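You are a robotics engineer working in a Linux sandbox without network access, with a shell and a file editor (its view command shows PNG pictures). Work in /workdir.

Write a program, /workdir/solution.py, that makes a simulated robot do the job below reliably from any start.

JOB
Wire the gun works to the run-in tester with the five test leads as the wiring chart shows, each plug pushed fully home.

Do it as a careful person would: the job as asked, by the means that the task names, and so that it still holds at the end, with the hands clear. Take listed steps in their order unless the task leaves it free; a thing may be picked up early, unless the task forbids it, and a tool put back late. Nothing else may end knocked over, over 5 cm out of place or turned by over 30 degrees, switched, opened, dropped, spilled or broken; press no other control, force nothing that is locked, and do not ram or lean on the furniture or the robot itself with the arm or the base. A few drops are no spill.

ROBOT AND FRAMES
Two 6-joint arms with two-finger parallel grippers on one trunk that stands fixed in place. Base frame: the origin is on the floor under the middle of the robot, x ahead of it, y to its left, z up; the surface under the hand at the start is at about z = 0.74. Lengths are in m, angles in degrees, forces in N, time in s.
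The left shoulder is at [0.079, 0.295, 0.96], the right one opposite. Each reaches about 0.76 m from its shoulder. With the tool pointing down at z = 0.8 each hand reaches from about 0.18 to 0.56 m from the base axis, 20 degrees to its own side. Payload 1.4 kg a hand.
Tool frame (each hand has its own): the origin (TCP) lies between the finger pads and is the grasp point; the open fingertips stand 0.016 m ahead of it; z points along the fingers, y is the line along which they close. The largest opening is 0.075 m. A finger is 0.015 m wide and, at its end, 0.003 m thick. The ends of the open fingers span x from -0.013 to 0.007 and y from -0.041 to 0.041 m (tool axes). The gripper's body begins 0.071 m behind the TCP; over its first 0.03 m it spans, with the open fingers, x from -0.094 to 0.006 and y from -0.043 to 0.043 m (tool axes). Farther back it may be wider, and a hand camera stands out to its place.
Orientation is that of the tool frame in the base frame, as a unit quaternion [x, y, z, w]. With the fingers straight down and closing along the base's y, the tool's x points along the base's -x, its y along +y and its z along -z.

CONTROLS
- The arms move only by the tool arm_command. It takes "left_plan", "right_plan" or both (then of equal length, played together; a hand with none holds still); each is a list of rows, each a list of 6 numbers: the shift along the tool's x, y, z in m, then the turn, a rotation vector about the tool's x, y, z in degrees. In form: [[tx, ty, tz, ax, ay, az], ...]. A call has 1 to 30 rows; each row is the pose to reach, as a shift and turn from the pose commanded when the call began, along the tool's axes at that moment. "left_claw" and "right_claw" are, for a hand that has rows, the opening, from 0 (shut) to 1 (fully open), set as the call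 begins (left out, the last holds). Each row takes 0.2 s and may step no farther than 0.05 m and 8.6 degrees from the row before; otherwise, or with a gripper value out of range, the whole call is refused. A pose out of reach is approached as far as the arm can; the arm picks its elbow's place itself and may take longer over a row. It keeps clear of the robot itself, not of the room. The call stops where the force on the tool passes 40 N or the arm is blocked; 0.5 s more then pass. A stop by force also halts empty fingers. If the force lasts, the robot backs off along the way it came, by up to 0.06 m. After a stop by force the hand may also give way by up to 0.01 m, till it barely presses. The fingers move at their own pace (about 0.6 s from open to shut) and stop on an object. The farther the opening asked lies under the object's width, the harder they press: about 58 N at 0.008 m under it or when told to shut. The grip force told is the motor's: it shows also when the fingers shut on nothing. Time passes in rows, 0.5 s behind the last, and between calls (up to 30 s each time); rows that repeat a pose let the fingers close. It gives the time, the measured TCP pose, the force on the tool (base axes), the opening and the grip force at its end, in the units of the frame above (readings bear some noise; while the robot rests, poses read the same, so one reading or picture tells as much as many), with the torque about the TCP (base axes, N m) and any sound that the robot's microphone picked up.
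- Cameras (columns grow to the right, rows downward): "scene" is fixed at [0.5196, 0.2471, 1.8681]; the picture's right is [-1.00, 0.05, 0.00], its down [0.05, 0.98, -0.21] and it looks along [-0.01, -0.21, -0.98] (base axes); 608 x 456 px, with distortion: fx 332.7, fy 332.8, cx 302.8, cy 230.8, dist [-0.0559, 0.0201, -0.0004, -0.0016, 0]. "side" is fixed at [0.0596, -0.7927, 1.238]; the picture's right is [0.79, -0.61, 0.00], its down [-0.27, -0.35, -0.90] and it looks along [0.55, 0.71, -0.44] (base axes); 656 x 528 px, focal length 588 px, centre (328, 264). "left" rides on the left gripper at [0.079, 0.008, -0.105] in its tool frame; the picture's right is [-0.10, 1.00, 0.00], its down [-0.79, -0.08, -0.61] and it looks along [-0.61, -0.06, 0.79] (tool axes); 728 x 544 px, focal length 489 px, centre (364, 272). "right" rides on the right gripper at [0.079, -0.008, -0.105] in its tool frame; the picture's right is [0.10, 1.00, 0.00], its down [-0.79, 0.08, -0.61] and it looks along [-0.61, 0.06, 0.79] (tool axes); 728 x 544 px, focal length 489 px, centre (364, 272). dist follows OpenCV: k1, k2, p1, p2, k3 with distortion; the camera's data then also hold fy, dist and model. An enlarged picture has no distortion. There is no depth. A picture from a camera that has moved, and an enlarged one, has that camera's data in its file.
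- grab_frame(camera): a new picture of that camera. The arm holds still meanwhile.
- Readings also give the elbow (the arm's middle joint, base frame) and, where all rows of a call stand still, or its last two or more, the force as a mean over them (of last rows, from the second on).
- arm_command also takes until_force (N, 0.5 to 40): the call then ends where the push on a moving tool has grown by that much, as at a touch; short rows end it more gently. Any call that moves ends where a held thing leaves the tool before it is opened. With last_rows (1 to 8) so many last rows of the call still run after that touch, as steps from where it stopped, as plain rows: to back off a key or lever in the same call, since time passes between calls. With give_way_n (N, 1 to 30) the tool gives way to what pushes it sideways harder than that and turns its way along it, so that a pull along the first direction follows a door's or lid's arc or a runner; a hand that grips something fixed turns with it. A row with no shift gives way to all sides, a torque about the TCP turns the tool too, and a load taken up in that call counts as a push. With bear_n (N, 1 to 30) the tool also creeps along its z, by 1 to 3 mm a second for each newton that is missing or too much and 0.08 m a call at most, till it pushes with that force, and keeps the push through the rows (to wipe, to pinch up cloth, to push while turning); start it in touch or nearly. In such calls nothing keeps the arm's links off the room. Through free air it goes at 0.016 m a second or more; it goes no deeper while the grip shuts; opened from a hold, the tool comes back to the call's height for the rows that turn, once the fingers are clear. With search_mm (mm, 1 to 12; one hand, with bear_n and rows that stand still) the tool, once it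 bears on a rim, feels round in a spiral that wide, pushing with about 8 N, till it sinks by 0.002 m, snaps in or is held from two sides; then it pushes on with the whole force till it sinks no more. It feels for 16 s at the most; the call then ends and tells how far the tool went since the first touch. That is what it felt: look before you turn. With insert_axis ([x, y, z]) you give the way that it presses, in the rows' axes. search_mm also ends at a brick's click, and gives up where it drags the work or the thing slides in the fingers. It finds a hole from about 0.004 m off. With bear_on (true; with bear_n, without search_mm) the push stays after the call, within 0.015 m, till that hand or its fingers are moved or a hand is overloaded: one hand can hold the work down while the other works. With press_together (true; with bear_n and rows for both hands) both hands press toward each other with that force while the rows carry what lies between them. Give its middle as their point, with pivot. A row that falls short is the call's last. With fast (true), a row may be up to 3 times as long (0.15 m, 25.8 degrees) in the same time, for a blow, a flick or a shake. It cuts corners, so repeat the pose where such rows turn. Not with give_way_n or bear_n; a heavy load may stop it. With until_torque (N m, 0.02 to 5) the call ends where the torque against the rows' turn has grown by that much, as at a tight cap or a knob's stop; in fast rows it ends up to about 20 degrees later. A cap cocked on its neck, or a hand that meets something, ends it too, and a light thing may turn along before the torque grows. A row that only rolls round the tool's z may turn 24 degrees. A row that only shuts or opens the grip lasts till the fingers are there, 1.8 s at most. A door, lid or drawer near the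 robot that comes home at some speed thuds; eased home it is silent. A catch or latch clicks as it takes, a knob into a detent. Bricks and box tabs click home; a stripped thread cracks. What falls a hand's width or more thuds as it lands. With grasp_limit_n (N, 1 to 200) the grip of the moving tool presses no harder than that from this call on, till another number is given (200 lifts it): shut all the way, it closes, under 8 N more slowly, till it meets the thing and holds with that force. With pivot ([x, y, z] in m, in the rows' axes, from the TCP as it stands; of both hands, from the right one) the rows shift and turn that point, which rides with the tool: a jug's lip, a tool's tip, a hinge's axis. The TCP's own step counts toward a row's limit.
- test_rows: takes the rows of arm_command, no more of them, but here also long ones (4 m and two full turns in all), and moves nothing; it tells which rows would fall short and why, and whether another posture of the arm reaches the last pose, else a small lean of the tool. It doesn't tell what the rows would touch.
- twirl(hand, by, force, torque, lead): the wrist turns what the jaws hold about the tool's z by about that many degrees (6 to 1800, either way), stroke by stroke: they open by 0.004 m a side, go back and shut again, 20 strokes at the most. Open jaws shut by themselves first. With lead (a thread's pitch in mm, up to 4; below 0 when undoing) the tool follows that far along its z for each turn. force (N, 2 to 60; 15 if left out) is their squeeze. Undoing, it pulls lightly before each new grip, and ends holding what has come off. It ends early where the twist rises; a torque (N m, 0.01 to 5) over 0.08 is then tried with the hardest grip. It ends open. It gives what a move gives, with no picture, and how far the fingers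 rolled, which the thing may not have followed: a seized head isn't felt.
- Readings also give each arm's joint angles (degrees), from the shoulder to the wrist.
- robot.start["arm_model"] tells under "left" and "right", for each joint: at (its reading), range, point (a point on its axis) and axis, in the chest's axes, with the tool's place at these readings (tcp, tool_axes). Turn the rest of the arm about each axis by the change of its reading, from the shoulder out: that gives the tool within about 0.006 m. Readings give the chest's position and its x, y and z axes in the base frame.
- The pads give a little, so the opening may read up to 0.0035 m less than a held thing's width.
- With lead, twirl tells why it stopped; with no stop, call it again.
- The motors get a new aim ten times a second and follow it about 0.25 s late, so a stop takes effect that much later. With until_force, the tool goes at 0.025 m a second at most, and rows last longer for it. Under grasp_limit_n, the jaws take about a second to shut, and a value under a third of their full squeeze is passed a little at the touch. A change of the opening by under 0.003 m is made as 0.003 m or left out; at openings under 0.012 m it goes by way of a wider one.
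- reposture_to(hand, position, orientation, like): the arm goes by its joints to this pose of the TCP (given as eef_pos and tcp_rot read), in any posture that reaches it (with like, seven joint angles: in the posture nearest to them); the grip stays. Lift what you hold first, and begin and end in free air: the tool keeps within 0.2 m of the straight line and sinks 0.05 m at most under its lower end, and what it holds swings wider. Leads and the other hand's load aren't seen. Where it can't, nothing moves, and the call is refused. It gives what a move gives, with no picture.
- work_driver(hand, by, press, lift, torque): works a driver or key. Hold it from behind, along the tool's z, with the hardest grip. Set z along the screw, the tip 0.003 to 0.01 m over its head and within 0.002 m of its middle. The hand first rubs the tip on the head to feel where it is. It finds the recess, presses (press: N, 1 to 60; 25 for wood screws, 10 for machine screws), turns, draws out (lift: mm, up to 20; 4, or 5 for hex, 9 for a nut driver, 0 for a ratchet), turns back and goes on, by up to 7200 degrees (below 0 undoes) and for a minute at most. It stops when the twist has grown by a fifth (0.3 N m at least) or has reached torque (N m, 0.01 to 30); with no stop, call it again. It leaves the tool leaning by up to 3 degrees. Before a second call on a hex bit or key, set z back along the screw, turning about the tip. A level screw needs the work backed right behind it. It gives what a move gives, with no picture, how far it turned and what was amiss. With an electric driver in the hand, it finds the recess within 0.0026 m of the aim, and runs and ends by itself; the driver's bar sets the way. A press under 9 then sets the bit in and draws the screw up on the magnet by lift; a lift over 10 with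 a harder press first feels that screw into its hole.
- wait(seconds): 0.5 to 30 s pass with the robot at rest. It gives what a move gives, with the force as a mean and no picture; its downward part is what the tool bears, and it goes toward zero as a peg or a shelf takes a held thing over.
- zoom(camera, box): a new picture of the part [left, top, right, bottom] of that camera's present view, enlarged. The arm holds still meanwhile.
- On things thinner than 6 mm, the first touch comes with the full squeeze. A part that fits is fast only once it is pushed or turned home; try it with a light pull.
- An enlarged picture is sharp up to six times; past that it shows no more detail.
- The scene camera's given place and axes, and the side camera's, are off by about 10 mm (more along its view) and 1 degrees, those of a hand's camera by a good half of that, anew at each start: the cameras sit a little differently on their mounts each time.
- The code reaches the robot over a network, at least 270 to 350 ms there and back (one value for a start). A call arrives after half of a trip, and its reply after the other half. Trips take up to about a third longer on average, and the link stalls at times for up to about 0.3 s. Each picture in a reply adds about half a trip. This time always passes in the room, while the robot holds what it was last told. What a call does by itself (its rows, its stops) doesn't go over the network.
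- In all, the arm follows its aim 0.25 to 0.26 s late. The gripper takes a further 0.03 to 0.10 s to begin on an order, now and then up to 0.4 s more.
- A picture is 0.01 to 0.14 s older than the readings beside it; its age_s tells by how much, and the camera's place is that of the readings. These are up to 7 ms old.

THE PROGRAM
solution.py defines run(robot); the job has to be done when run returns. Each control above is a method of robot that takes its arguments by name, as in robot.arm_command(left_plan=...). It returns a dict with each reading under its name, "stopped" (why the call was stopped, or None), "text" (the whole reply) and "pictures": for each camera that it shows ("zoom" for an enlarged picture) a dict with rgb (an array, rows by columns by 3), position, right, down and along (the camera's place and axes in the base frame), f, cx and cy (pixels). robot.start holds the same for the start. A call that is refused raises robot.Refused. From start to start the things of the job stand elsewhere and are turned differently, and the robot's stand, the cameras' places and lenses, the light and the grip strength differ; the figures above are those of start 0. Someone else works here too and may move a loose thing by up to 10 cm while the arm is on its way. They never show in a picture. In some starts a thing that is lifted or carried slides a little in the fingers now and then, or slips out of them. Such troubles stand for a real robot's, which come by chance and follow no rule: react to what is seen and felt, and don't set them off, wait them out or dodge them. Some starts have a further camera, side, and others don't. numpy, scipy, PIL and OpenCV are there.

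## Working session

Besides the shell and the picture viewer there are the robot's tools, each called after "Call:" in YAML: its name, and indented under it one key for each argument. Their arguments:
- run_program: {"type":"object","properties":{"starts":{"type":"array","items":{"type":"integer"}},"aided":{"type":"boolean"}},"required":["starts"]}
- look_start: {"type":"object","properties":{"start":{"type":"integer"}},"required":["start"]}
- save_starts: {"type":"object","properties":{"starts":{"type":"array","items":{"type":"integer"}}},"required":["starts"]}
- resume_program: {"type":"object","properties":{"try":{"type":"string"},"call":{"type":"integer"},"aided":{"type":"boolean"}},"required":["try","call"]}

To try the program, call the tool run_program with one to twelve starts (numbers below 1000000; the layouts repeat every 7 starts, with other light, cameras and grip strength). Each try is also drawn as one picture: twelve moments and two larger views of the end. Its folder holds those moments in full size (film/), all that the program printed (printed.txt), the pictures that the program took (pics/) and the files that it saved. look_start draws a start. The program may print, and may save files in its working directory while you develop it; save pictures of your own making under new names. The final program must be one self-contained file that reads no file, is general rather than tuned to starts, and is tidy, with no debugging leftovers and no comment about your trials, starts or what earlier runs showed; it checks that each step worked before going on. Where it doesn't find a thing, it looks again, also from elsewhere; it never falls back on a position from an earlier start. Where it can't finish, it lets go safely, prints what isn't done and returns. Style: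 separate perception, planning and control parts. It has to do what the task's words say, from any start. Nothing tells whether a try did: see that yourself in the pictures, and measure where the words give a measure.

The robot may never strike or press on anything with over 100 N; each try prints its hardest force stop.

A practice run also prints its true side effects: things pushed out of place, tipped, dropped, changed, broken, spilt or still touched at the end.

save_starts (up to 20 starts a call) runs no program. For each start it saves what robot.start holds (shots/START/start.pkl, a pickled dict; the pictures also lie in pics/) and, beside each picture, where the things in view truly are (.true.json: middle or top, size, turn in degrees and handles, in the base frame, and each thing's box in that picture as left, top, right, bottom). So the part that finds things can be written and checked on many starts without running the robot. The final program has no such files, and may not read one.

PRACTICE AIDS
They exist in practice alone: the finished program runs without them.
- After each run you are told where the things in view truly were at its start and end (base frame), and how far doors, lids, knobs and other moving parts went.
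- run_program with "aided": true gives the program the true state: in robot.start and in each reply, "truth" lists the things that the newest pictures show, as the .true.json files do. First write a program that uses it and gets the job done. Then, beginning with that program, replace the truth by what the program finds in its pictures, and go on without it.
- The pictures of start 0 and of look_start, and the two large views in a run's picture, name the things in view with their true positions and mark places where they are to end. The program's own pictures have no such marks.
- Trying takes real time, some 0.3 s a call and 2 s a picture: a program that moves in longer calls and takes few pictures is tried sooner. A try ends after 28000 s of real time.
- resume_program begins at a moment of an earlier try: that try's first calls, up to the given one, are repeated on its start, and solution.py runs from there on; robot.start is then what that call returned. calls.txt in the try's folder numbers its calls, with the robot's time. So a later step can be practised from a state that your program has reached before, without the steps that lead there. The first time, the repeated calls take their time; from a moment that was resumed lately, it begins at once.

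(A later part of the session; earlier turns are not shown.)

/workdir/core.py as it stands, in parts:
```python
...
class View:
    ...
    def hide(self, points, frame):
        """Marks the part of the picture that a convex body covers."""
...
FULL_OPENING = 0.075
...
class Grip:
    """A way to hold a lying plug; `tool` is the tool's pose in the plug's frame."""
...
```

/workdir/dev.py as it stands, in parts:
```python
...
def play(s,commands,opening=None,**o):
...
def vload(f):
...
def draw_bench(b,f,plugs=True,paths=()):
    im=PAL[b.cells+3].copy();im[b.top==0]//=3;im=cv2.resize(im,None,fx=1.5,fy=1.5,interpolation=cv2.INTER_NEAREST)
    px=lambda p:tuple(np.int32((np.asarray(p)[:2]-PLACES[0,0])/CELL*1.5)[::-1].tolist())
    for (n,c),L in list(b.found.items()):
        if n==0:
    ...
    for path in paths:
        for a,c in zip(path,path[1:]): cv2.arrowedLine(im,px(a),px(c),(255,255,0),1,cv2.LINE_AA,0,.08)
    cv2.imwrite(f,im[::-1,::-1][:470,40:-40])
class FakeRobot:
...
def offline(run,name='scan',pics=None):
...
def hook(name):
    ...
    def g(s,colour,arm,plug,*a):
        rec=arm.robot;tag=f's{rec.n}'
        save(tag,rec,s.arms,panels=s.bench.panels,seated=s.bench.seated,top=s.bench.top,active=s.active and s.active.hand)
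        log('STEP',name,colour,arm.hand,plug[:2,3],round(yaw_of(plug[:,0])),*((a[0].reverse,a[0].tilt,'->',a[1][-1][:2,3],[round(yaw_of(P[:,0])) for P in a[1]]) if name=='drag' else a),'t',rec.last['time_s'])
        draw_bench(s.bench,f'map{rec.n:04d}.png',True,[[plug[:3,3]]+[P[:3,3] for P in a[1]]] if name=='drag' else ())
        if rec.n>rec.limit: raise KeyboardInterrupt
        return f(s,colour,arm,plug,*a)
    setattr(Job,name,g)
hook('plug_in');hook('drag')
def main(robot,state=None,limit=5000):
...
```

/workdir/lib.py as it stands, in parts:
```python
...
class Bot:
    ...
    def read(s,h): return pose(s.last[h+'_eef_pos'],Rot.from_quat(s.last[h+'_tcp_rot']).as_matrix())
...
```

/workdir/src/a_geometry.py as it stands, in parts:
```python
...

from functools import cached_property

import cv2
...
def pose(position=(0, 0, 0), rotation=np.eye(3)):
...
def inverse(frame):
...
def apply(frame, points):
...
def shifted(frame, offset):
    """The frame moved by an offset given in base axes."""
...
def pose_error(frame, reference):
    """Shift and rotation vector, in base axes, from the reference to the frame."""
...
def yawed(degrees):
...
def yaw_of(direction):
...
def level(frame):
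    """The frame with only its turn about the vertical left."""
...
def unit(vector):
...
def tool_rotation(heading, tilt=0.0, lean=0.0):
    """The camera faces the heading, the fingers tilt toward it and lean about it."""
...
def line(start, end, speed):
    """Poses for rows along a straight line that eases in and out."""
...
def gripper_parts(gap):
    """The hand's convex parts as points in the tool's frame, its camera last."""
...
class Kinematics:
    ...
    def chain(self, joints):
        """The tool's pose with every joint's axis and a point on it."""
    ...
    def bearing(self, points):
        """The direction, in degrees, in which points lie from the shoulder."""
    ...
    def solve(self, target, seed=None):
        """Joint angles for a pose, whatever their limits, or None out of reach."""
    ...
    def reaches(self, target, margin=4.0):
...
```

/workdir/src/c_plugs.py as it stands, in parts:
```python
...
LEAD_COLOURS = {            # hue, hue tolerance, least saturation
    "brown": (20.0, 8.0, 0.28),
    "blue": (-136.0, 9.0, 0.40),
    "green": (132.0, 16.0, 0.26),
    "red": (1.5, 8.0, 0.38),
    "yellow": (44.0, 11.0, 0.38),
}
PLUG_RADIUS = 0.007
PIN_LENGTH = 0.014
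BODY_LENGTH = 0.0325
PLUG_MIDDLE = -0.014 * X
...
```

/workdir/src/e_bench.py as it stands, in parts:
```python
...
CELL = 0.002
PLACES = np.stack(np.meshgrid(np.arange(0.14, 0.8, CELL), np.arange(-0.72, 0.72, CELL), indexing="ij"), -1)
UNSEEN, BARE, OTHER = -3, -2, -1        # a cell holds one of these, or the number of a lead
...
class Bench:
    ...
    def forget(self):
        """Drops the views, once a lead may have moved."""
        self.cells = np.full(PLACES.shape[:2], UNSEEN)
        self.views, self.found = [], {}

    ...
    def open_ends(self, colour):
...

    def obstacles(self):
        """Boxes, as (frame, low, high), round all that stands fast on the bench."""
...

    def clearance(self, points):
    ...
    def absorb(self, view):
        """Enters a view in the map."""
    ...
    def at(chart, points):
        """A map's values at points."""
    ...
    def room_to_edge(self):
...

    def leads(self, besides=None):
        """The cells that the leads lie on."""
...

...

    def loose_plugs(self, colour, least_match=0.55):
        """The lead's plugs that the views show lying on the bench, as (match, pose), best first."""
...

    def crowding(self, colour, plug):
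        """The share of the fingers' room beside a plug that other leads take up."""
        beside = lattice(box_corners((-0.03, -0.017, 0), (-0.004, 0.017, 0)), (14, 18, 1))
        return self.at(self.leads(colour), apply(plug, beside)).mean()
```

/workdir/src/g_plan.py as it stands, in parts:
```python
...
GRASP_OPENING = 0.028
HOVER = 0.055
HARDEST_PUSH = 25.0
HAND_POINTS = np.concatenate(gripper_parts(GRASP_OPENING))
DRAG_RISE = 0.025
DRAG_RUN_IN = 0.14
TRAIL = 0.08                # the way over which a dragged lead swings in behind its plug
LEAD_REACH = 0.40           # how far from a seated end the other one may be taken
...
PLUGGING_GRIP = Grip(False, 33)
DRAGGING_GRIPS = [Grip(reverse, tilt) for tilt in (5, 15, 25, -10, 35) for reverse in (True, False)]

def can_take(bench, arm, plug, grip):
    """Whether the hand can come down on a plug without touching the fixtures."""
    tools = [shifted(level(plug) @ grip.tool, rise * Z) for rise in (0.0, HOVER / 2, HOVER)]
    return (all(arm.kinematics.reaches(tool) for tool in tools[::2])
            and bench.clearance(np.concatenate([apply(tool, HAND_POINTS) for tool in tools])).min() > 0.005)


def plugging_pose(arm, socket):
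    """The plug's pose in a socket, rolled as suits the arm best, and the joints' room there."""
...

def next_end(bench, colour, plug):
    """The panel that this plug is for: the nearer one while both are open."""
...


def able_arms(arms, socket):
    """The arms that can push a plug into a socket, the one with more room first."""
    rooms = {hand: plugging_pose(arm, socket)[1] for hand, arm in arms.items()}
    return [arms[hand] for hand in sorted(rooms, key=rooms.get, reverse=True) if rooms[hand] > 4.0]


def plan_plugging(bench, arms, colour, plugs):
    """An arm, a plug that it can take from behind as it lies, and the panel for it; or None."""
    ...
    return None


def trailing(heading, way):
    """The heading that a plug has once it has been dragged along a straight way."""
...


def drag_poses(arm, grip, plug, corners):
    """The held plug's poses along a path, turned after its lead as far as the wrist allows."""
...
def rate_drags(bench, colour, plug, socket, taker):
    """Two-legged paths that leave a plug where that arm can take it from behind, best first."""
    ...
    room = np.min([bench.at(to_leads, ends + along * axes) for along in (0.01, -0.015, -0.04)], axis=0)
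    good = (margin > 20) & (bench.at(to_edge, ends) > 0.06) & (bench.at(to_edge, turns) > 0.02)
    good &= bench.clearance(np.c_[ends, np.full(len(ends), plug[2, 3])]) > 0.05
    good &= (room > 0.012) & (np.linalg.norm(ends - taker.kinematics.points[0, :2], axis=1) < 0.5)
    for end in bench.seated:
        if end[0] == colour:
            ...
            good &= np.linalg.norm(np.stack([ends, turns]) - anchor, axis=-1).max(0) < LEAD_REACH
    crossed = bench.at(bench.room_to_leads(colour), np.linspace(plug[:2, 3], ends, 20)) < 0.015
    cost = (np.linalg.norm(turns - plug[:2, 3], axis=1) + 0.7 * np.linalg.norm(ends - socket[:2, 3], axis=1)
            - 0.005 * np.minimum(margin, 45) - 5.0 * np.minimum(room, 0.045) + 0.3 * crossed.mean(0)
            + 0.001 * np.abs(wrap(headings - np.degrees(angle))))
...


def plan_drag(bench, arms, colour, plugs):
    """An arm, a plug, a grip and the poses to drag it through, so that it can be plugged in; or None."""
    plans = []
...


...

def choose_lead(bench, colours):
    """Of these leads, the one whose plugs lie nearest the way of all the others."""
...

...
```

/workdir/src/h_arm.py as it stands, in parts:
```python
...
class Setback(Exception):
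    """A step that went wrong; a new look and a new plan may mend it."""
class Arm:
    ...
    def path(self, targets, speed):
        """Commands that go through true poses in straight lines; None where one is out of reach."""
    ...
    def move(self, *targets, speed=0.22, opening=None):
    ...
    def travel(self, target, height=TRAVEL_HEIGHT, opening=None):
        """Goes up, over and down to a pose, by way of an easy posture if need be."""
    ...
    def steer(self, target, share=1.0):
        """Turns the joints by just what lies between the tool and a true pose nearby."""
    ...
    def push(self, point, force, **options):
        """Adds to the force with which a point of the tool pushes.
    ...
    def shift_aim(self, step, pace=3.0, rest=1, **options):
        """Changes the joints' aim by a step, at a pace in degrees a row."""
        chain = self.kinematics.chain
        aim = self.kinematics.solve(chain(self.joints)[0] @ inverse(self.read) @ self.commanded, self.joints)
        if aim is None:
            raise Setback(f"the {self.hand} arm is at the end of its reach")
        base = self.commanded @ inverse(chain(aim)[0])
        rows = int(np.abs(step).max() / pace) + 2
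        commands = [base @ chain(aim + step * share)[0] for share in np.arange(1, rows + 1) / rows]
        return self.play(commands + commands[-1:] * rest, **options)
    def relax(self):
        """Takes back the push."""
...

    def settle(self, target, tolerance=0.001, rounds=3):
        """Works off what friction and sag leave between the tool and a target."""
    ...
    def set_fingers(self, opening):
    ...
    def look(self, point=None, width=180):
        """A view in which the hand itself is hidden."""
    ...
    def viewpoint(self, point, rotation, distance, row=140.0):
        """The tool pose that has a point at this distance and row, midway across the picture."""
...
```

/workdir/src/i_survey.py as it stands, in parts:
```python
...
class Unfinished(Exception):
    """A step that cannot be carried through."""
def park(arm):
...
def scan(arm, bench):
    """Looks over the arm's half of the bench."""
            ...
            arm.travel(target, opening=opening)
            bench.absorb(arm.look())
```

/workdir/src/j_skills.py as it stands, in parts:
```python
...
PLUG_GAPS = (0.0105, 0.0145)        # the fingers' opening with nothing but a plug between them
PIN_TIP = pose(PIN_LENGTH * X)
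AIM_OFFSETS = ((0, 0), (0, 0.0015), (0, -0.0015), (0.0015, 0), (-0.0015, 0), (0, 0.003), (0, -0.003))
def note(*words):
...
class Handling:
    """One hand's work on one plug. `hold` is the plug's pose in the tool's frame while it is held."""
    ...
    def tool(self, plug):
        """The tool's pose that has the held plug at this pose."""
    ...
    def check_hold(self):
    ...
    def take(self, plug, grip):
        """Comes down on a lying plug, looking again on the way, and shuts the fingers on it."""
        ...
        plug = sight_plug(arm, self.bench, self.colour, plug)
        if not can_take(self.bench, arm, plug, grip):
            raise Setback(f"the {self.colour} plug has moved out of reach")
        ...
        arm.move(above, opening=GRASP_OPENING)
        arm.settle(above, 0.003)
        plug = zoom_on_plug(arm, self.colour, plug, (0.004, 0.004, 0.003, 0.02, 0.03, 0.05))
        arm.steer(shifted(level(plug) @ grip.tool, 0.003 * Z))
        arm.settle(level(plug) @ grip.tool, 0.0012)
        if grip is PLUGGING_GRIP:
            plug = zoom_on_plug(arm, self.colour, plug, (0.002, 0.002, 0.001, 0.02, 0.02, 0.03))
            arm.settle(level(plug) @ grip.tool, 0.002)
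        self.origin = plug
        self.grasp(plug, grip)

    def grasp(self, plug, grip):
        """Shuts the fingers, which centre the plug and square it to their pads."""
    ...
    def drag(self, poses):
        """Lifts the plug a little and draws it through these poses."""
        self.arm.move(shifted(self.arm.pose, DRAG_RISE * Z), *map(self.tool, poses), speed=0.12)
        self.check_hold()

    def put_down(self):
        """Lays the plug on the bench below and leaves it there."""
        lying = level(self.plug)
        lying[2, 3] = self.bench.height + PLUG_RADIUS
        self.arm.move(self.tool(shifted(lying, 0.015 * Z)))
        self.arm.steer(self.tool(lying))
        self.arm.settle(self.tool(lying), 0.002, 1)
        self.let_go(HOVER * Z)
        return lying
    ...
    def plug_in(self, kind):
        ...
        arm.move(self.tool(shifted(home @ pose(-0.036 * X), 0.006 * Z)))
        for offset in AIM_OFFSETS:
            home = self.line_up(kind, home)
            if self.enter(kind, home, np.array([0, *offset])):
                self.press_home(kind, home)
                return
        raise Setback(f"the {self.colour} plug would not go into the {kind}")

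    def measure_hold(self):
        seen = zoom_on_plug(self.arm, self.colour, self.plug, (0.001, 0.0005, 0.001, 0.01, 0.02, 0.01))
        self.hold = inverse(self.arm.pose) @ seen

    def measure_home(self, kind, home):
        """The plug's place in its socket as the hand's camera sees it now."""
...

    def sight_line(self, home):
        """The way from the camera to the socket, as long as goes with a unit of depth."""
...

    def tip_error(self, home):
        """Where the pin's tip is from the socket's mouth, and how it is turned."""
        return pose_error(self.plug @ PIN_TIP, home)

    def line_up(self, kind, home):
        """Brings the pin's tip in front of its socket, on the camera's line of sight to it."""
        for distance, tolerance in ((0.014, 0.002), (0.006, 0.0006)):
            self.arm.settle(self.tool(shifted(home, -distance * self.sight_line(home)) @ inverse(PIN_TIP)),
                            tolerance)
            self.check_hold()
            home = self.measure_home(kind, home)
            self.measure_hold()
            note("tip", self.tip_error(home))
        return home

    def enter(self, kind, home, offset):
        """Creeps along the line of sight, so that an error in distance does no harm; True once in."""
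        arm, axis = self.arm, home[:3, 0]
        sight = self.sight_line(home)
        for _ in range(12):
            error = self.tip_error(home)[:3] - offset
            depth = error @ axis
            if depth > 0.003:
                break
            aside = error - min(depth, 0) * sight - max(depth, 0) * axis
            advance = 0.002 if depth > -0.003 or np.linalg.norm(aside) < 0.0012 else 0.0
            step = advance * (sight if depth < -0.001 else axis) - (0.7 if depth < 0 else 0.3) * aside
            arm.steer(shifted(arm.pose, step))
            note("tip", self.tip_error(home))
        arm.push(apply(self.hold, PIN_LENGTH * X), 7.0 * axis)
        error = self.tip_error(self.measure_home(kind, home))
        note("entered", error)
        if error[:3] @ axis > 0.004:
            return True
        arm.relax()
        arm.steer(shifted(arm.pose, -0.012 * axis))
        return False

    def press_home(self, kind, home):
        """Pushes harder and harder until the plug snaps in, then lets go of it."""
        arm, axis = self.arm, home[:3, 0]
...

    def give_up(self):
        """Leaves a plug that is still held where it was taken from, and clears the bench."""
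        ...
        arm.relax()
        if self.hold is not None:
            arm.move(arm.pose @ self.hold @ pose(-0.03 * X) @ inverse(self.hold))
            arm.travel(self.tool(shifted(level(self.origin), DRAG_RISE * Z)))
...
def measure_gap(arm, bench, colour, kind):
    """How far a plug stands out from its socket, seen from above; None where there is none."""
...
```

View /workdir/runs/018_start0/film.png

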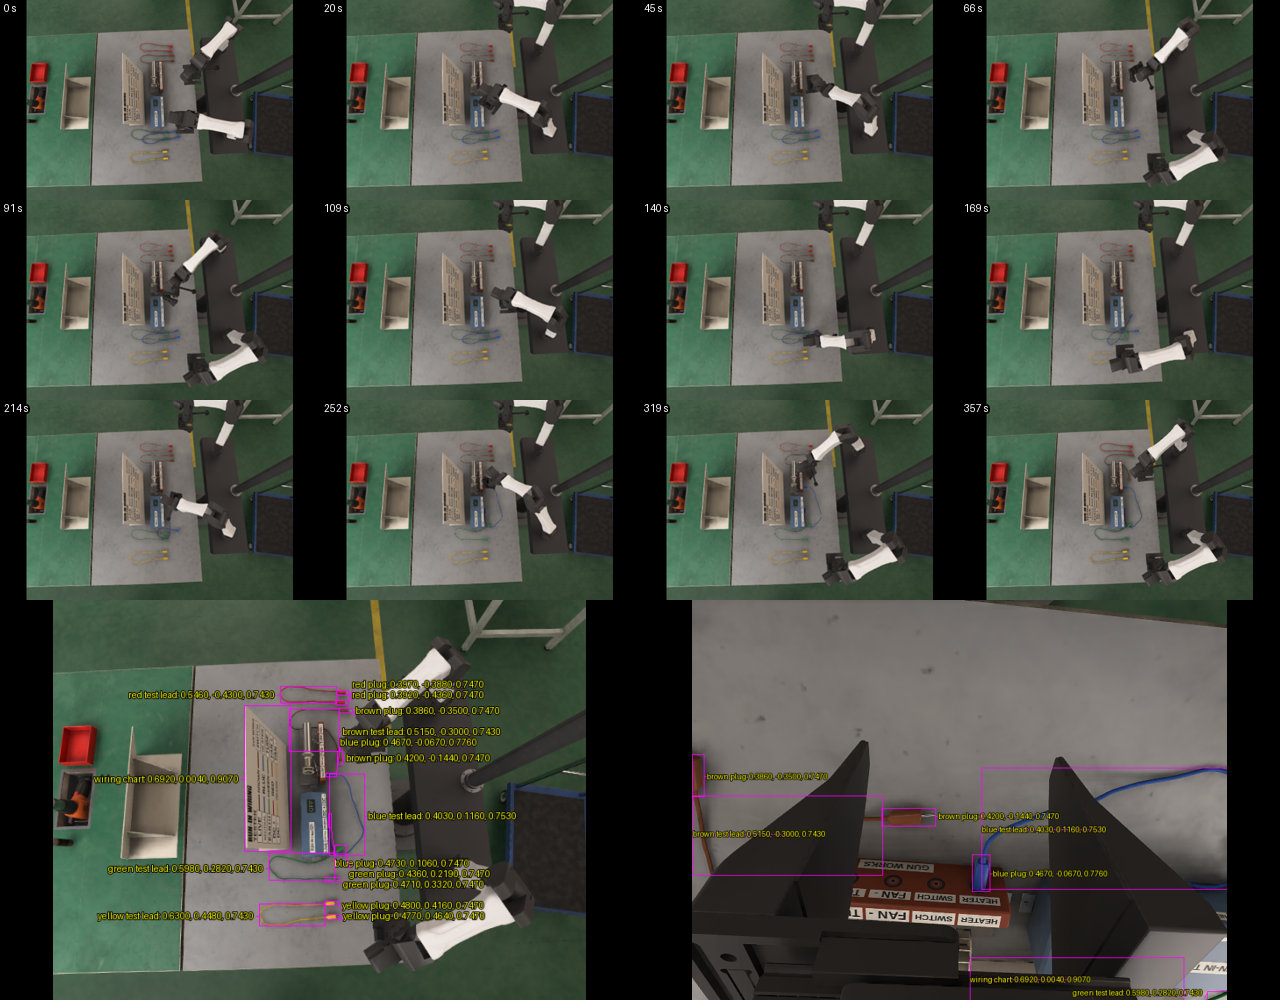

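```bash
cd /workdir && export OMP_NUM_THREADS=1 && python3 - <<'E'
s=open('src/g_plan.py').read()
s=s.replace("TRAIL = 0.08 ","TRAIL = 0.14 ")
s=s.replace('''def can_take(bench, arm, plug, grip):''','''def can_take(bench, arm, plug, grip, margin=0.008):''')
s=s.replace('''all(arm.kinematics.reaches(tool) for tool in tools[::2])''','''all(arm.kinematics.reaches(tool, 600 * margin) for tool in tools[::2])''')
s=s.replace("for tool in tools])).min() > 0.005)","for tool in tools])).min() > margin)")
i=s.index("def next_end(");j=s.index("def able_arms")
s=s[:i]+s[j:]
i=s.index("def plan_plugging(");j=s.index("def trailing")
s=s[:i]+'''def plan_plugging(bench, colour, plugs, takers):
    """An arm and a plug that it can take from behind as it lies, or None."""
    for plug in sorted(plugs, key=lambda plug: bench.crowding(colour, plug)):
        for arm in takers:
            if bench.crowding(colour, plug) < 0.03 and can_take(bench, arm, plug, PLUGGING_GRIP):
                return arm, plug
    return None


'''+s[j:]
i=s.index("    for end in bench.seated:");j=s.index("    crossed =")
s=s[:i]+'''    for anchor in bench.anchors(colour):
        good &= np.linalg.norm(np.stack([ends, turns]) - anchor, axis=-1).max(0) < LEAD_REACH
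'''+s[j:]
s=s.replace("bench.at(bench.room_to_leads(colour), np.linspace(plug[:2, 3], ends, 20)) < 0.015","bench.at(to_leads, np.linspace(plug[:2, 3], ends, 20)[3:]) < 0.015")
s=s.replace("0.3 * crossed.mean(0)","0.4 * crossed.mean(0)")
s=s.replace("(margin > 20)","(margin > 15)")
s=s.replace("plug[2, 3])]) > 0.05","plug[2, 3])]) > 0.07")
i=s.index("def plan_drag(");j=s.index("def choose_lead")
s=s[:i]+'''def possible_holds(bench, arms, plug):
    return [(arm, grip) for arm in arms
            for grip in [grip for grip in DRAGGING_GRIPS if can_take(bench, arm, plug, grip)][:2]]


def drag_along(bench, holds, plug, corners):
    """The drag along these corners as (arm, plug, grip, poses), if one of the holds can make it."""
    for arm, grip in holds:
        poses = drag_poses(arm, grip, plug, corners)
        points = np.concatenate([apply(held @ grip.tool, HAND_POINTS) for held in poses])
        if (bench.clearance(points).min() > 0.012 and can_take(bench, arm, shifted(poses[-1], -DRAG_RISE * Z), grip)
                and all(arm.kinematics.reaches(held @ grip.tool) for held in poses)):
            return arm, plug, grip, poses
    return None


def plan_drag(bench, colour, plugs, socket, arms, takers):
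    """The best drag that leaves one of the plugs ready for one of the takers, or None."""
    plans = []
    for plug in plugs:
        holds = possible_holds(bench, arms, plug)
        for taker in takers if holds else []:
            for cost, corner, end, heading in rate_drags(bench, colour, plug, socket, taker)[:300]:
                serves = all(can_take(bench, taker, pose([*end, plug[2, 3]], yawed(heading + off)),
                                      PLUGGING_GRIP, 0.012) for off in (-8, 8))
                plan = drag_along(bench, holds, plug, (corner, end)) if serves else None
                if plan is not None:
                    plans.append((cost + 2.0 * bench.crowding(colour, plug), plan))
                    break
    return min(plans, key=lambda rated: rated[0])[1] if plans else None


def plan_pull(bench, colour, plugs, arms):
    """A drag by the lead itself, which draws an awkward or hidden plug into the open; or None."""
    stretches, lengths = bench.free_stretches(colour, plugs)
    x, y = np.meshgrid(np.arange(0.24, 0.56, 0.02), np.arange(-0.56, 0.57, 0.02))
    ends = np.c_[x.ravel(), y.ravel()]
    ends = ends[bench.at(bench.room_to_edge(), ends) > 0.03]
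    for stretch, beyond in list(zip(stretches, lengths))[:40]:
        holds = possible_holds(bench, arms, stretch)
        stuck = (plugs[0] if plugs else stretch)[:2, 3]
        drawn = np.linalg.norm(ends - stuck, axis=1) - beyond
        landing = np.c_[ends + beyond * unit(stuck - ends), np.full(len(ends), stretch[2, 3])]
        worth = (np.minimum(drawn, 0.1) + np.minimum(bench.clearance(landing), 0.1)
                 + 2.0 * np.minimum(bench.at(bench.room_to_leads(colour), landing), 0.04)
                 - 0.1 * np.linalg.norm(ends - stretch[:2, 3], axis=1))
        for anchor in bench.anchors(colour):
            worth[np.linalg.norm(ends - anchor, axis=1) > LEAD_REACH + 0.04 - beyond] = -np.inf
        for i in np.argsort(-worth)[:100] if holds else []:
            plan = drag_along(bench, holds, stretch, [ends[i]]) if worth[i] > -np.inf else None
            if plan is not None:
                return plan
    return None


def first_end(bench, colour):
    """The panel to plug into next: while both are open, the one nearer to the lead."""
    middle = PLACES[bench.lead(colour)].mean(0) if bench.lead(colour).any() else np.zeros(2)
    return min(bench.open_ends(colour), key=lambda kind: np.linalg.norm(bench.socket(colour, kind)[:2, 3] - middle))


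'''+s[j:]
open('src/g_plan.py','w').write(s)

s=open('src/e_bench.py').read()
s=s.replace('''    def obstacles(self):''','''    def anchors(self, colour):
        """Where the lead comes out of its seated plugs, on the map."""
        return [apply(self.socket(*end), -0.05 * X)[:2] for end in self.seated if end[0] == colour]

    def obstacles(self):''')
i=s.index("    def leads(self");j=s.index("    def loose_plugs")
s=s[:i]+'''    def lead(self, colour):
        """The cells that a lead lies on."""
        return (self.cells == list(LEAD_COLOURS).index(colour)) & (self.room_to_edge() > 0.015)

    def leads(self, besides=None):
        return np.any([self.lead(colour) for colour in LEAD_COLOURS if colour != besides], axis=0)

    def room_to_leads(self, besides=None):
        """Each cell's distance from the leads and from what is unknown."""
        taken = cv2.medianBlur(np.uint8(self.cells == UNSEEN), 5) | self.leads(besides) | (self.top == 0)
        return CELL * cv2.distanceTransform(np.uint8(taken == 0), cv2.DIST_L2, 5)

'''+s[j:]
s=s.replace("        return self.at(self.leads(colour), apply(plug, beside)).mean()\n",'''        return self.at(self.leads(colour), apply(plug, beside)).mean()

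    def way_along(self, colour, start):
        """For each cell of a lead, the least length of lead that can lie between it and a point."""
        own = self.lead(colour)
        straight = np.linalg.norm(PLACES - start, axis=-1)
        band = cv2.dilate(np.uint8(own), np.ones((7, 7)))
        reached = np.uint8(own & (straight < straight[own].min() + CELL))
        way = np.zeros(own.shape)
        for step in range(round(LEAD_LENGTH / CELL)):
            kernel = cv2.getStructuringElement(cv2.MORPH_CROSS if step % 2 else cv2.MORPH_RECT, (3, 3))
            grown = cv2.dilate(reached, kernel) & band
            way[grown > reached] = straight[own].min() + step * CELL
            reached = grown
        return np.maximum(way, straight)

    def free_stretches(self, colour, plugs):
        """Places where the fingers can pinch a lead, as poses like a plug's.

        Each comes with the length of lead from there to the loose end, the shortest first.
        """
        own = self.lead(colour)
        if own.sum() < 30:
            return [], []
        if self.anchors(colour):
            beyond = np.maximum(LEAD_LENGTH - 0.05 - self.way_along(colour, self.anchors(colour)[0]), 0.05)
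        else:
            beyond = self.way_along(colour, plugs[0][:2, 3]) if plugs else np.full(own.shape, LEAD_LENGTH / 2)
        free = own & (self.room_to_leads(colour) > 0.016) & (beyond < 0.36)
        stretches, lengths = [], []
        for point, length in sorted(zip(PLACES[free], beyond[free]), key=lambda place: place[1]):
            stretch = lead_stretch(PLACES[own], point, self.height)
            if stretch is not None and all(np.linalg.norm(stretch[:3, 3] - other[:3, 3]) > 0.015
                                           for other in stretches):
                stretches.append(stretch)
                lengths.append(length)
        return stretches, lengths
''')
open('src/e_bench.py','w').write(s)

s=open('src/c_plugs.py').read()
s=s.replace("PLUG_RADIUS = 0.007\n","LEAD_LENGTH = 0.53\nPLUG_RADIUS = 0.007\n")
s+='''

def lead_stretch(points, near, height):
    """Where points of a lead form a single strand near a place, a pose that grips take it by."""
    nearest = points[np.argmin(np.linalg.norm(points - near, axis=1))]
    strand = points[np.linalg.norm(points - nearest, axis=1) < 0.018]
    if len(strand) < 12 or np.linalg.norm(nearest - near) > 0.02:
        return None
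    spreads, axes = np.linalg.eigh(np.cov(strand.T))
    if spreads[0] > 0.0022 ** 2 or spreads[1] < 0.008 ** 2:
        return None
    return pose([*strand.mean(0), height + PLUG_RADIUS - 0.004], yawed(yaw_of(axes[:, 1]))) @ pose(-PLUG_MIDDLE)
'''
open('src/c_plugs.py','w').write(s)

s=open('src/j_skills.py').read()
s=s.replace("if not can_take(self.bench, arm, plug, grip):","if not can_take(self.bench, arm, plug, grip, 0.002):")
s=s.replace('''        arm.settle(above, 0.003)
''','')
s=s.replace('''        arm.steer(shifted(level(plug) @ grip.tool, 0.003 * Z))
        arm.settle(level(plug) @ grip.tool, 0.0012)
''','''        arm.steer(shifted(level(plug) @ grip.tool, 0.007 * Z))
        arm.settle(level(plug) @ grip.tool, 0.0022)
''')
s=s.replace("arm.settle(level(plug) @ grip.tool, 0.002)\n","arm.settle(level(plug) @ grip.tool, 0.0028)\n")
s=s.replace('''    def grasp(self, plug, grip):''','''    def pinch(self, stretch, grip):
        """Comes down on a stretch of the lead and shuts the fingers on it, their tips on the bench."""
        arm = self.arm
        arm.travel(shifted(stretch @ grip.tool, HOVER * Z), opening=0.05)
        self.bench.forget()
        self.bench.absorb(arm.look())
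        points = PLACES[self.bench.lead(self.colour)]
        seen = lead_stretch(points, apply(stretch, PLUG_MIDDLE)[:2], self.bench.height) if len(points) else None
        if seen is None:
            raise Setback(f"the {self.colour} lead is no longer where it was")
        stretch = shifted(stretch, apply(seen, PLUG_MIDDLE) - apply(stretch, PLUG_MIDDLE))
        arm.move(shifted(stretch @ grip.tool, 0.02 * Z), opening=0.022)
        arm.steer(shifted(stretch @ grip.tool, 0.005 * Z))
        arm.steer(shifted(stretch @ grip.tool, -0.003 * Z))
        arm.set_fingers(0.0)
        self.hold, self.origin = inverse(grip.tool), stretch

    def grasp(self, plug, grip):''')
s=s.replace('''*map(self.tool, poses), speed=0.12)
        self.check_hold()
''','''*map(self.tool, poses), speed=0.12)
''')
s=s.replace('''        self.arm.settle(self.tool(lying), 0.002, 1)
''','''        self.arm.settle(self.tool(lying), 0.003, 1)
''')
s=s.replace("lying[2, 3] = self.bench.height + PLUG_RADIUS","lying[2, 3] = self.origin[2, 3]")
i=s.index("        for offset in AIM_OFFSETS:");j=s.index("    def measure_hold")
s=s[:i]+'''        for offset in AIM_OFFSETS:
            self.approach(home, 0.015)
            self.check_hold()
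            home = self.measure_home(kind, home)
            self.measure_hold()
            if self.enter(shifted(home, [0, *offset])):
                self.press_home(home)
                return
        raise Setback(f"the {self.colour} plug would not go into the {kind}")

'''+s[j:]
i=s.index("    def sight_line");j=s.index("    def give_up")
s=s[:i]+'''    def tip_error(self, home):
        """Where the pin's tip is from the socket's mouth, and how it is turned."""
        return pose_error(self.plug @ PIN_TIP, home)

    def approach(self, home, distance):
        """Steps to this distance from the socket; gives how far aside the tip then is.

        The tip keeps to the camera's line of sight, along which a wrong distance does no harm.
        """
        axis, sight = home[:3, 0], home[:3, 3] - (self.arm.pose @ self.arm.model.mount)[:3, 3]
        sight /= sight @ axis
        self.arm.steer(self.tool(shifted(home, -distance * (sight if distance > 0 else axis)) @ inverse(PIN_TIP)))
        error = self.tip_error(home)[:3]
        note("tip", self.tip_error(home))
        return np.linalg.norm(error - (error @ axis) * sight)

    def enter(self, home):
        """Puts the pin into its socket and tries it with a light push; True where it went in.

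        The joints stick in very short steps, so a poor approach is begun again, not corrected.
        """
        arm, axis = self.arm, home[:3, 0]
        for runs_left in (3, 2, 1, 0):
            self.approach(home, 0.009)
            if self.approach(home, 0.003) < 0.0013 or not runs_left:
                break
            self.approach(home, 0.022)
            self.approach(home, 0.015)
        self.approach(home, -0.003)
        arm.push(apply(self.hold, PIN_LENGTH * X), FIRST_PUSH * axis)
        note("entered", self.tip_error(home))
        if self.tip_error(home)[:3] @ axis > 0.004:
            return True
        arm.relax()
        arm.steer(shifted(arm.pose, -0.022 * axis))
        return False

    def press_home(self, home, pushing=FIRST_PUSH):
        """Pushes harder and harder until the plug snaps in, then lets go of it."""
        arm, axis = self.arm, home[:3, 0]
        arm.sounds = ""
        for force in np.linspace(13.0, HARDEST_PUSH, 4):
            free = arm.push(apply(self.hold, PIN_LENGTH * X), (force - pushing) * axis, pace=1.0, rest=3,
                            bear_n=float(force), insert_axis=(arm.commanded[:3, :3].T @ axis).tolist())
            pushing = force
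            note("pressed", force, arm.sounds, self.tip_error(home))
            if "snap" in arm.sounds or not free:
                break
        arm.relax()
        arm.ease_off()
        self.hold = None
        arm.set_fingers(GRASP_OPENING)
        arm.ease_off()
        arm.move(shifted(arm.pose, 0.04 * Z - 0.025 * axis))

    def push_again(self, kind, gap):
        """Takes hold of a plug that stands out of its socket and pushes it home."""
        arm = self.arm
        home, _ = plugging_pose(arm, self.bench.socket(self.colour, kind))
        arm.travel(shifted(home @ pose(-(gap + 0.02) * X) @ PLUGGING_GRIP.tool, 0.035 * Z), opening=GRASP_OPENING)
        home = self.measure_home(kind, home)
        plug = home @ pose(-gap * X)
        arm.steer(shifted(plug @ PLUGGING_GRIP.tool, 0.012 * Z - 0.008 * X))
        arm.settle(plug @ PLUGGING_GRIP.tool, 0.002)
        self.grasp(plug, PLUGGING_GRIP)
        self.press_home(home, 0.0)

'''+s[j:]
s=s.replace("PIN_TIP = pose(","FIRST_PUSH = 7.0\nPIN_TIP = pose(")
s=s.replace("        if self.hold is not None:\n            arm.move","        if self.hold is not None and self.origin is not None:\n            arm.move")
open('src/j_skills.py','w').write(s)

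s=open('src/h_arm.py').read()
s=s.replace('''    def settle(self''','''    def ease_off(self):
        """Takes back the way by which the robot has crept ahead of the commands while it bore on."""
        wanted = self.commanded
        self.commanded = pose(self.read[:3, 3], wanted[:3, :3])
        if np.linalg.norm(wanted[:3, 3] - self.read[:3, 3]) > 0.003:
            self.play(line(self.commanded, wanted, 0.1))

    def settle(self''')
open('src/h_arm.py','w').write(s)
E
cat > src/k_job.py <<'E'

# =============================================================================
# Control: the job
# =============================================================================

MOST_STEPS = 8              # for one plug at a go
HOME_GAP = 0.002


class Job:
    def __init__(self, arms, bench):
        self.arms, self.bench = arms, bench
        self.active = None

    def use(self, arm):
        """Parks the other arm, so that this one has the bench to itself."""
        if self.active not in (None, arm):
            park(self.active)
        self.active = arm
        return arm

    def look_round(self):
        """Scans the halves of the bench that have not been seen since something moved."""
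        for arm in sorted(self.arms.values(), key=lambda arm: arm is not self.active):
            if arm.hand not in self.bench.scanned:
                scan(self.use(arm), self.bench)
                yield

    def glance(self, plug):
        """Looks at a plug that the active hand has just laid down."""
        arm, middle = self.active, apply(plug, PLUG_MIDDLE)
        rotation = tool_rotation(np.clip(arm.kinematics.bearing(middle), -30, 30), 0)
        for distance in (0.28, 0.24):
            target = arm.viewpoint(middle, rotation, distance, 170)
            if arm.kinematics.reaches(target):
                arm.travel(target, opening=FULL_OPENING)
                self.bench.absorb(arm.look())
                return

    @contextmanager
    def handling(self, arm, colour):
        """A piece of work on a lead, which leaves things tidy where it goes wrong."""
        handling = Handling(self.use(arm), self.bench, colour)
        try:
            yield handling
        except Setback as setback:
            print(f"Trying again, as {setback}.")
            self.bench.forget()
            handling.give_up()

    def plug_in(self, colour, arm, plug, kind):
        with self.handling(arm, colour) as handling:
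            handling.take(plug, PLUGGING_GRIP)
            self.bench.forget()
            handling.plug_in(kind)
            self.bench.seated.add((colour, kind))
            self.make_sure(colour, kind, arm)

    def drag(self, colour, arm, plug, grip, poses):
        with self.handling(arm, colour) as handling:
            handling.take(plug, grip)
            self.bench.forget()
            handling.drag(poses)
            handling.check_hold()
            self.glance(handling.put_down())

    def pull(self, colour, arm, stretch, grip, poses):
        with self.handling(arm, colour) as handling:
            handling.pinch(stretch, grip)
            self.bench.forget()
            handling.drag(poses)
            handling.put_down()

    def make_sure(self, colour, kind, arm):
        """Looks whether a plug is fully home, and pushes it again if it stands out."""
        for pushes_left in (2, 1, 0):
            self.bench.seated.discard((colour, kind))
            gap = measure_gap(self.use(arm), self.bench, colour, kind)
            if gap is None:
                return False
            self.bench.seated.add((colour, kind))
            if gap < HOME_GAP or not pushes_left:
                return gap < HOME_GAP
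            with self.handling(arm, colour) as handling:
                handling.push_again(kind, gap)

    def advance(self, colour, kind):
        """Takes the next step toward a socket, looking round as far as it takes to find one."""
        bench, arms = self.bench, list(self.arms.values())
        socket = bench.socket(colour, kind)
        takers = able_arms(arms, socket)
        for _ in chain([None], self.look_round()):
            plugs = [plug for _, plug in bench.loose_plugs(colour)]
            if plan := plan_plugging(bench, colour, plugs, takers):
                return self.plug_in(colour, *plan, kind)
            if bench.scanned and (plan := plan_drag(bench, colour, plugs, socket, arms, takers)):
                return self.drag(colour, *plan)
        if plan := plan_pull(bench, colour, plugs, arms):
            return self.pull(colour, *plan)
        raise Unfinished(f"no plug of the {colour} lead can be taken")

    def connect(self, colour):
        """Plugs in both ends of a lead."""
        while self.bench.open_ends(colour):
            kind = first_end(self.bench, colour)
            for _ in range(MOST_STEPS):
                self.advance(colour, kind)
                if (colour, kind) in self.bench.seated:
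                    break
            else:
                raise Unfinished(f"the {colour} lead would not go into the {kind}")

    def wire(self):
        bench = self.bench
        waiting = [colour for colour in bench.wiring if bench.open_ends(colour)]
        while waiting:
            begun = [colour for colour in waiting if bench.anchors(colour)]
            if not begun:
                list(self.look_round())
            colour = choose_lead(bench, begun or waiting)
            waiting.remove(colour)
            try:
                self.connect(colour)
            except Unfinished as reason:
                print(f"Left for later, as {reason}.")
E
python3 - <<'E'
import re
def sub(f,a,b):
    s=open(f).read();assert a in s,(f,a);open(f,'w').write(s.replace(a,b))
sub('src/a_geometry.py',"from functools import cached_property\n","from contextlib import contextmanager\nfrom functools import cached_property\nfrom itertools import chain\n")
sub('src/h_arm.py',"        chain = self.kinematics.chain\n        aim = self.kinematics.solve(chain(self.joints)[0] @","        def tool(joints):\n            return self.kinematics.chain(joints)[0]\n\n        aim = self.kinematics.solve(tool(self.joints) @")
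sub('src/h_arm.py',"inverse(chain(aim)[0])","inverse(tool(aim))")
sub('src/h_arm.py',"base @ chain(aim + step * share)[0]","base @ tool(aim + step * share)")
sub('src/e_bench.py',"self.views, self.found = [], {}","self.views, self.found, self.scanned = [], {}, set()")
sub('src/i_survey.py',"            bench.absorb(arm.look())\n","            bench.absorb(arm.look())\n    bench.scanned.add(arm.hand)\n")
sub('src/g_plan.py','''    rooms = {hand: plugging_pose(arm, socket)[1] for hand, arm in arms.items()}
    return [arms[hand] for hand in sorted(rooms, key=rooms.get, reverse=True) if rooms[hand] > 4.0]''','''    rooms = {arm: plugging_pose(arm, socket)[1] for arm in arms}
    return [arm for arm in sorted(arms, key=rooms.get, reverse=True) if rooms[arm] > 4.0]''')
sub('dev.py',"hook('plug_in');hook('drag')","hook('plug_in');hook('drag');hook('pull')")
sub('dev.py',"if name=='drag' else a)","if name!='plug_in' else a)")
sub('dev.py',"if name=='drag' else ())","if name!='plug_in' else ())")
sub('dev.py',"f'map{rec.n:04d}.png'","f'map{rec.n:04d}{name[:4]}.png'")
sub('dev.py',"[:470,40:-40]","[60:460,40:-40]")
E
./build.sh
cat > tmp/pl2.py <<'E'
import sys; sys.path.insert(0,'/workdir')
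from dev import *
arms,b=offline('runs/018_start0','s183',[]);b.seated={('blue','gun works')}
for k in range(32,42):
    v,d=vload(f'runs/018_start0/p{k:03d}.pkl')
    for part in gripper_parts(d['shot'].gap)[:-1]: v.hide(part,d['tool'])
    b.absorb(v)
A=list(arms.values());paths=[]
for c in ('blue','brown','green'):
  t=time.time();plugs=[p for _,p in b.loose_plugs(c)];S=b.socket(c,first_end(b,c))
  for p in (plan_pull(b,c,plugs,A),plan_drag(b,c,plugs,S,A,able_arms(A,S))):
    if p is None: print(c,None);continue
    arm,plug,grip,poses=p;paths.append([plug[:3,3]]+[P[:3,3] for P in poses])
    print('  ',c,arm.hand,grip.reverse,grip.tilt,plug[:2,3],poses[-1][:2,3],[round(yaw_of(P[:,0])) for P in poses],round(time.time()-t,1))
draw_bench(b,'tmp/a.png',True,paths)
E
python3 tmp/pl2.py
```

```text
   blue left True 25 [0.3945 0.2374] [ 0.24 -0.04] [-147, -137, -131, -127, -136] 1.0
blue None
   brown right True 5 [ 0.4012 -0.3468] [ 0.32 -0.2 ] [168, 153, 142] 16.8
   brown right True 5 [ 0.3668 -0.2968] [ 0.35 -0.04] [158, 142, 119, 116] 16.8
   green left True 5 [0.48  0.336] [0.38 0.48] [154, 145, 138] 12.9
   green left True 5 [0.4431 0.3399] [0.31 0.  ] [-167, -152, -143, -136, -124, -119, -124] 12.9
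```

View /workdir/tmp/a.png

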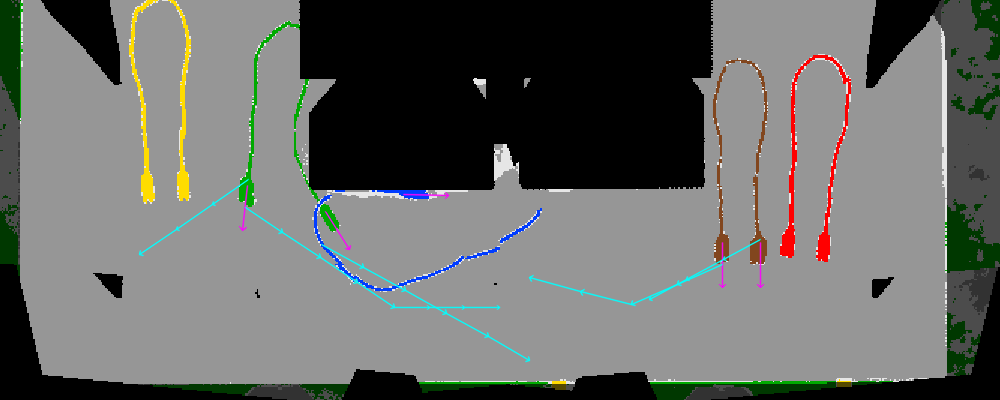

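```bash
cd /workdir && export OMP_NUM_THREADS=1 && cat > tmp/pl3.py <<'E'
import sys; sys.path.insert(0,'/workdir')
from dev import *
arms,b=offline('runs/017_start0','scan',[]);L=arms['left']
# forward range (relative to bearing) by place
for x in (.27,.31,.35,.39,.41,.45,.5,.55):
    row=[]
    for y in (-.1,0,.1,.2,.3,.4,.5,.56):
        a=L.kinematics.bearing([x,y]);ok=[r for r in range(-120,121,4) if can_take(b,L,pose([x,y,.747],yawed(a+r)),PLUGGING_GRIP)]
        row.append(f'{ok[0]:4d}..{ok[-1]:3d}({len(ok)*4-4-ok[-1]+ok[0]:4d})' if ok else ' '*15)
    print(x,*row)
for g in (Grip(True,5),Grip(True,-10),Grip(True,25)):
  print(g.tilt)
  for x in (.24,.27,.31,.39,.45,.5,.55):
    row=[]
    for y in (-.1,0,.1,.3,.4,.5,.56):
        a=L.kinematics.bearing([x,y]);ok=[r for r in range(-132,133,4) if L.kinematics.reaches(pose([x,y,.76],yawed(a+r+180))@g.tool)]
        row.append(f'{ok[0]:4d}..{ok[-1]:3d}({len(ok)*4-4-ok[-1]+ok[0]:4d})' if ok else ' '*15)
    print(x,*row)
E
python3 tmp/pl3.py
```

```text
0.27 -100..100(   0)  -96.. 96(   0)  -92.. 92(   0)  -88.. 88( -40)  -88.. 88( -68)  -88.. 88( -40)  -92.. 92(   0)  -96.. 96(   0)
0.31  -84..100(   0)  -88.. 96(   0)  -96.. 96(   0)  -92.. 92(   0)  -92.. 92(   0)  -92.. 92(   0)  -96.. 96(   0)  -96.. 96(   0)
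0.35  -64.. 92(   0)  -72.. 96(   0)  -84.. 96(   0)  -92.. 92(   0)  -92.. 92(   0)  -92.. 92(   0)  -96.. 96(   0)  -96.. 96(   0)
0.39  -52.. 80(   0)  -60.. 96(   0)  -72.. 96(   0)  -96.. 96(   0)  -96.. 96(   0)  -96.. 88(   0)  -96.. 96(   0)  -96.. 96(   0)
0.41  -44.. 76(   0)  -52..100(   0)  -60.. 96(   0)  -80.. 96(   0)  -96.. 92(   0)  -96.. 80(   0)  -96.. 96(   0)  -96.. 96(   0)
0.45   16.. 64(   0)   12.. 76(   0)    0.. 52(   0)  -12.. 40(   0)  -96.. 56(   0)  -96.. 68(   0)  -96.. 96(   0) -100..100(   0)
0.5                                                                  -96..  8(   0) -100.. 52(   0)  -96.. 96(   0)  -84.. 84(   0)
0.55                                                                  -92.. -4(   0)  -88.. 36(   0)  -76.. 76(   0)  -64.. 64(   0)
5
0.24 -116..116(   0) -120..120(   0) -120..120(   0) -124..124(   0) -124..124(   0) -120..120(   0) -120..120(   0)
0.27 -116..116(   0) -120..120(   0) -120..120(   0) -124..124(   0) -120..120(   0) -120..120(   0) -120..120(   0)
0.31 -116..116(   0) -116..116(   0) -120..120(   0) -120..120(   0) -120..120(   0) -120..120(   0) -120..120(   0)
0.39 -116..116(-180) -116..116(   0) -116..116(   0) -120..120(   0) -120..120(   0) -116..116(   0) -116..116(   0)
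0.45                 -116..116( -84) -116..116(   0) -116..116(   0) -116..116(   0) -116..116(   0) -116..116(   0)
0.5                 -116..116(-220) -116..116(   0) -116..116(   0) -116..116(   0) -116..116(   0) -116..116(-156)
0.55                                 -116..116(-212) -116..116( -68) -116..116(-116) -116..116(-212)                
-10
0.24 -124..124( -76) -124..124(   0) -128..128(   0) -132..132(   0) -132..132(   0) -128..128(   0) -128..128(   0)
0.27 -124..124(-100) -124..124(   0) -128..128(   0) -132..132(   0) -132..132(   0) -128..128(   0) -124..124(   0)
0.31 -120..120(-132) -124..124(   0) -128..128(   0) -132..132(   0) -128..128(   0) -128..128(   0) -124..124(   0)
0.39 -120..120(-188) -124..124( -92) -124..124(   0) -124..124(   0) -124..124(   0) -124..124(   0) -124..124(   0)
0.45 -120..120(-228) -120..120(-156) -124..124( -76) -124..124(   0) -124..124(   0) -124..124( -76) -120..120(-124)
0.5                 -120..120(-204) -120..120(-148) -124..124( -76) -124..124(-100) -120..120(-148) -120..120(-180)
0.55                                 -120..120(-196) -120..120(-156) -120..120(-164) -120..120(-196) -120..120(-228)
25
0.24 -108..108(   0) -108..108(   0) -108..108(   0) -104..104(   0) -104..104(   0) -108..108(   0) -108..108(   0)
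0.27 -108..108(   0) -108..108(   0) -108..108(   0) -104..104(   0) -104..104(   0) -108..108(   0) -108..108(   0)
0.31 -108..108(   0) -108..108(   0) -108..108(   0) -104..108(   0) -108..108(   0) -108..108(   0) -108..108(   0)
0.39  -88.. 88(   0) -108..108(   0) -108..108(   0) -108..108(   0) -108..108(   0) -108..108(   0) -108..108(   0)
0.45  -40.. 40(   0) -108..108(   0) -108..108(   0) -108..108(   0) -108..108(   0) -108..108(   0) -108..108(   0)
0.5                  -72.. 72(   0) -108..108(   0) -108..108(   0) -108..108(   0) -108..108(   0)  -96.. 96(   0)
0.55                                  -76.. 76(   0) -108..108(   0) -108..108(   0)  -76.. 76(   0)  -48.. 48(   0)
```

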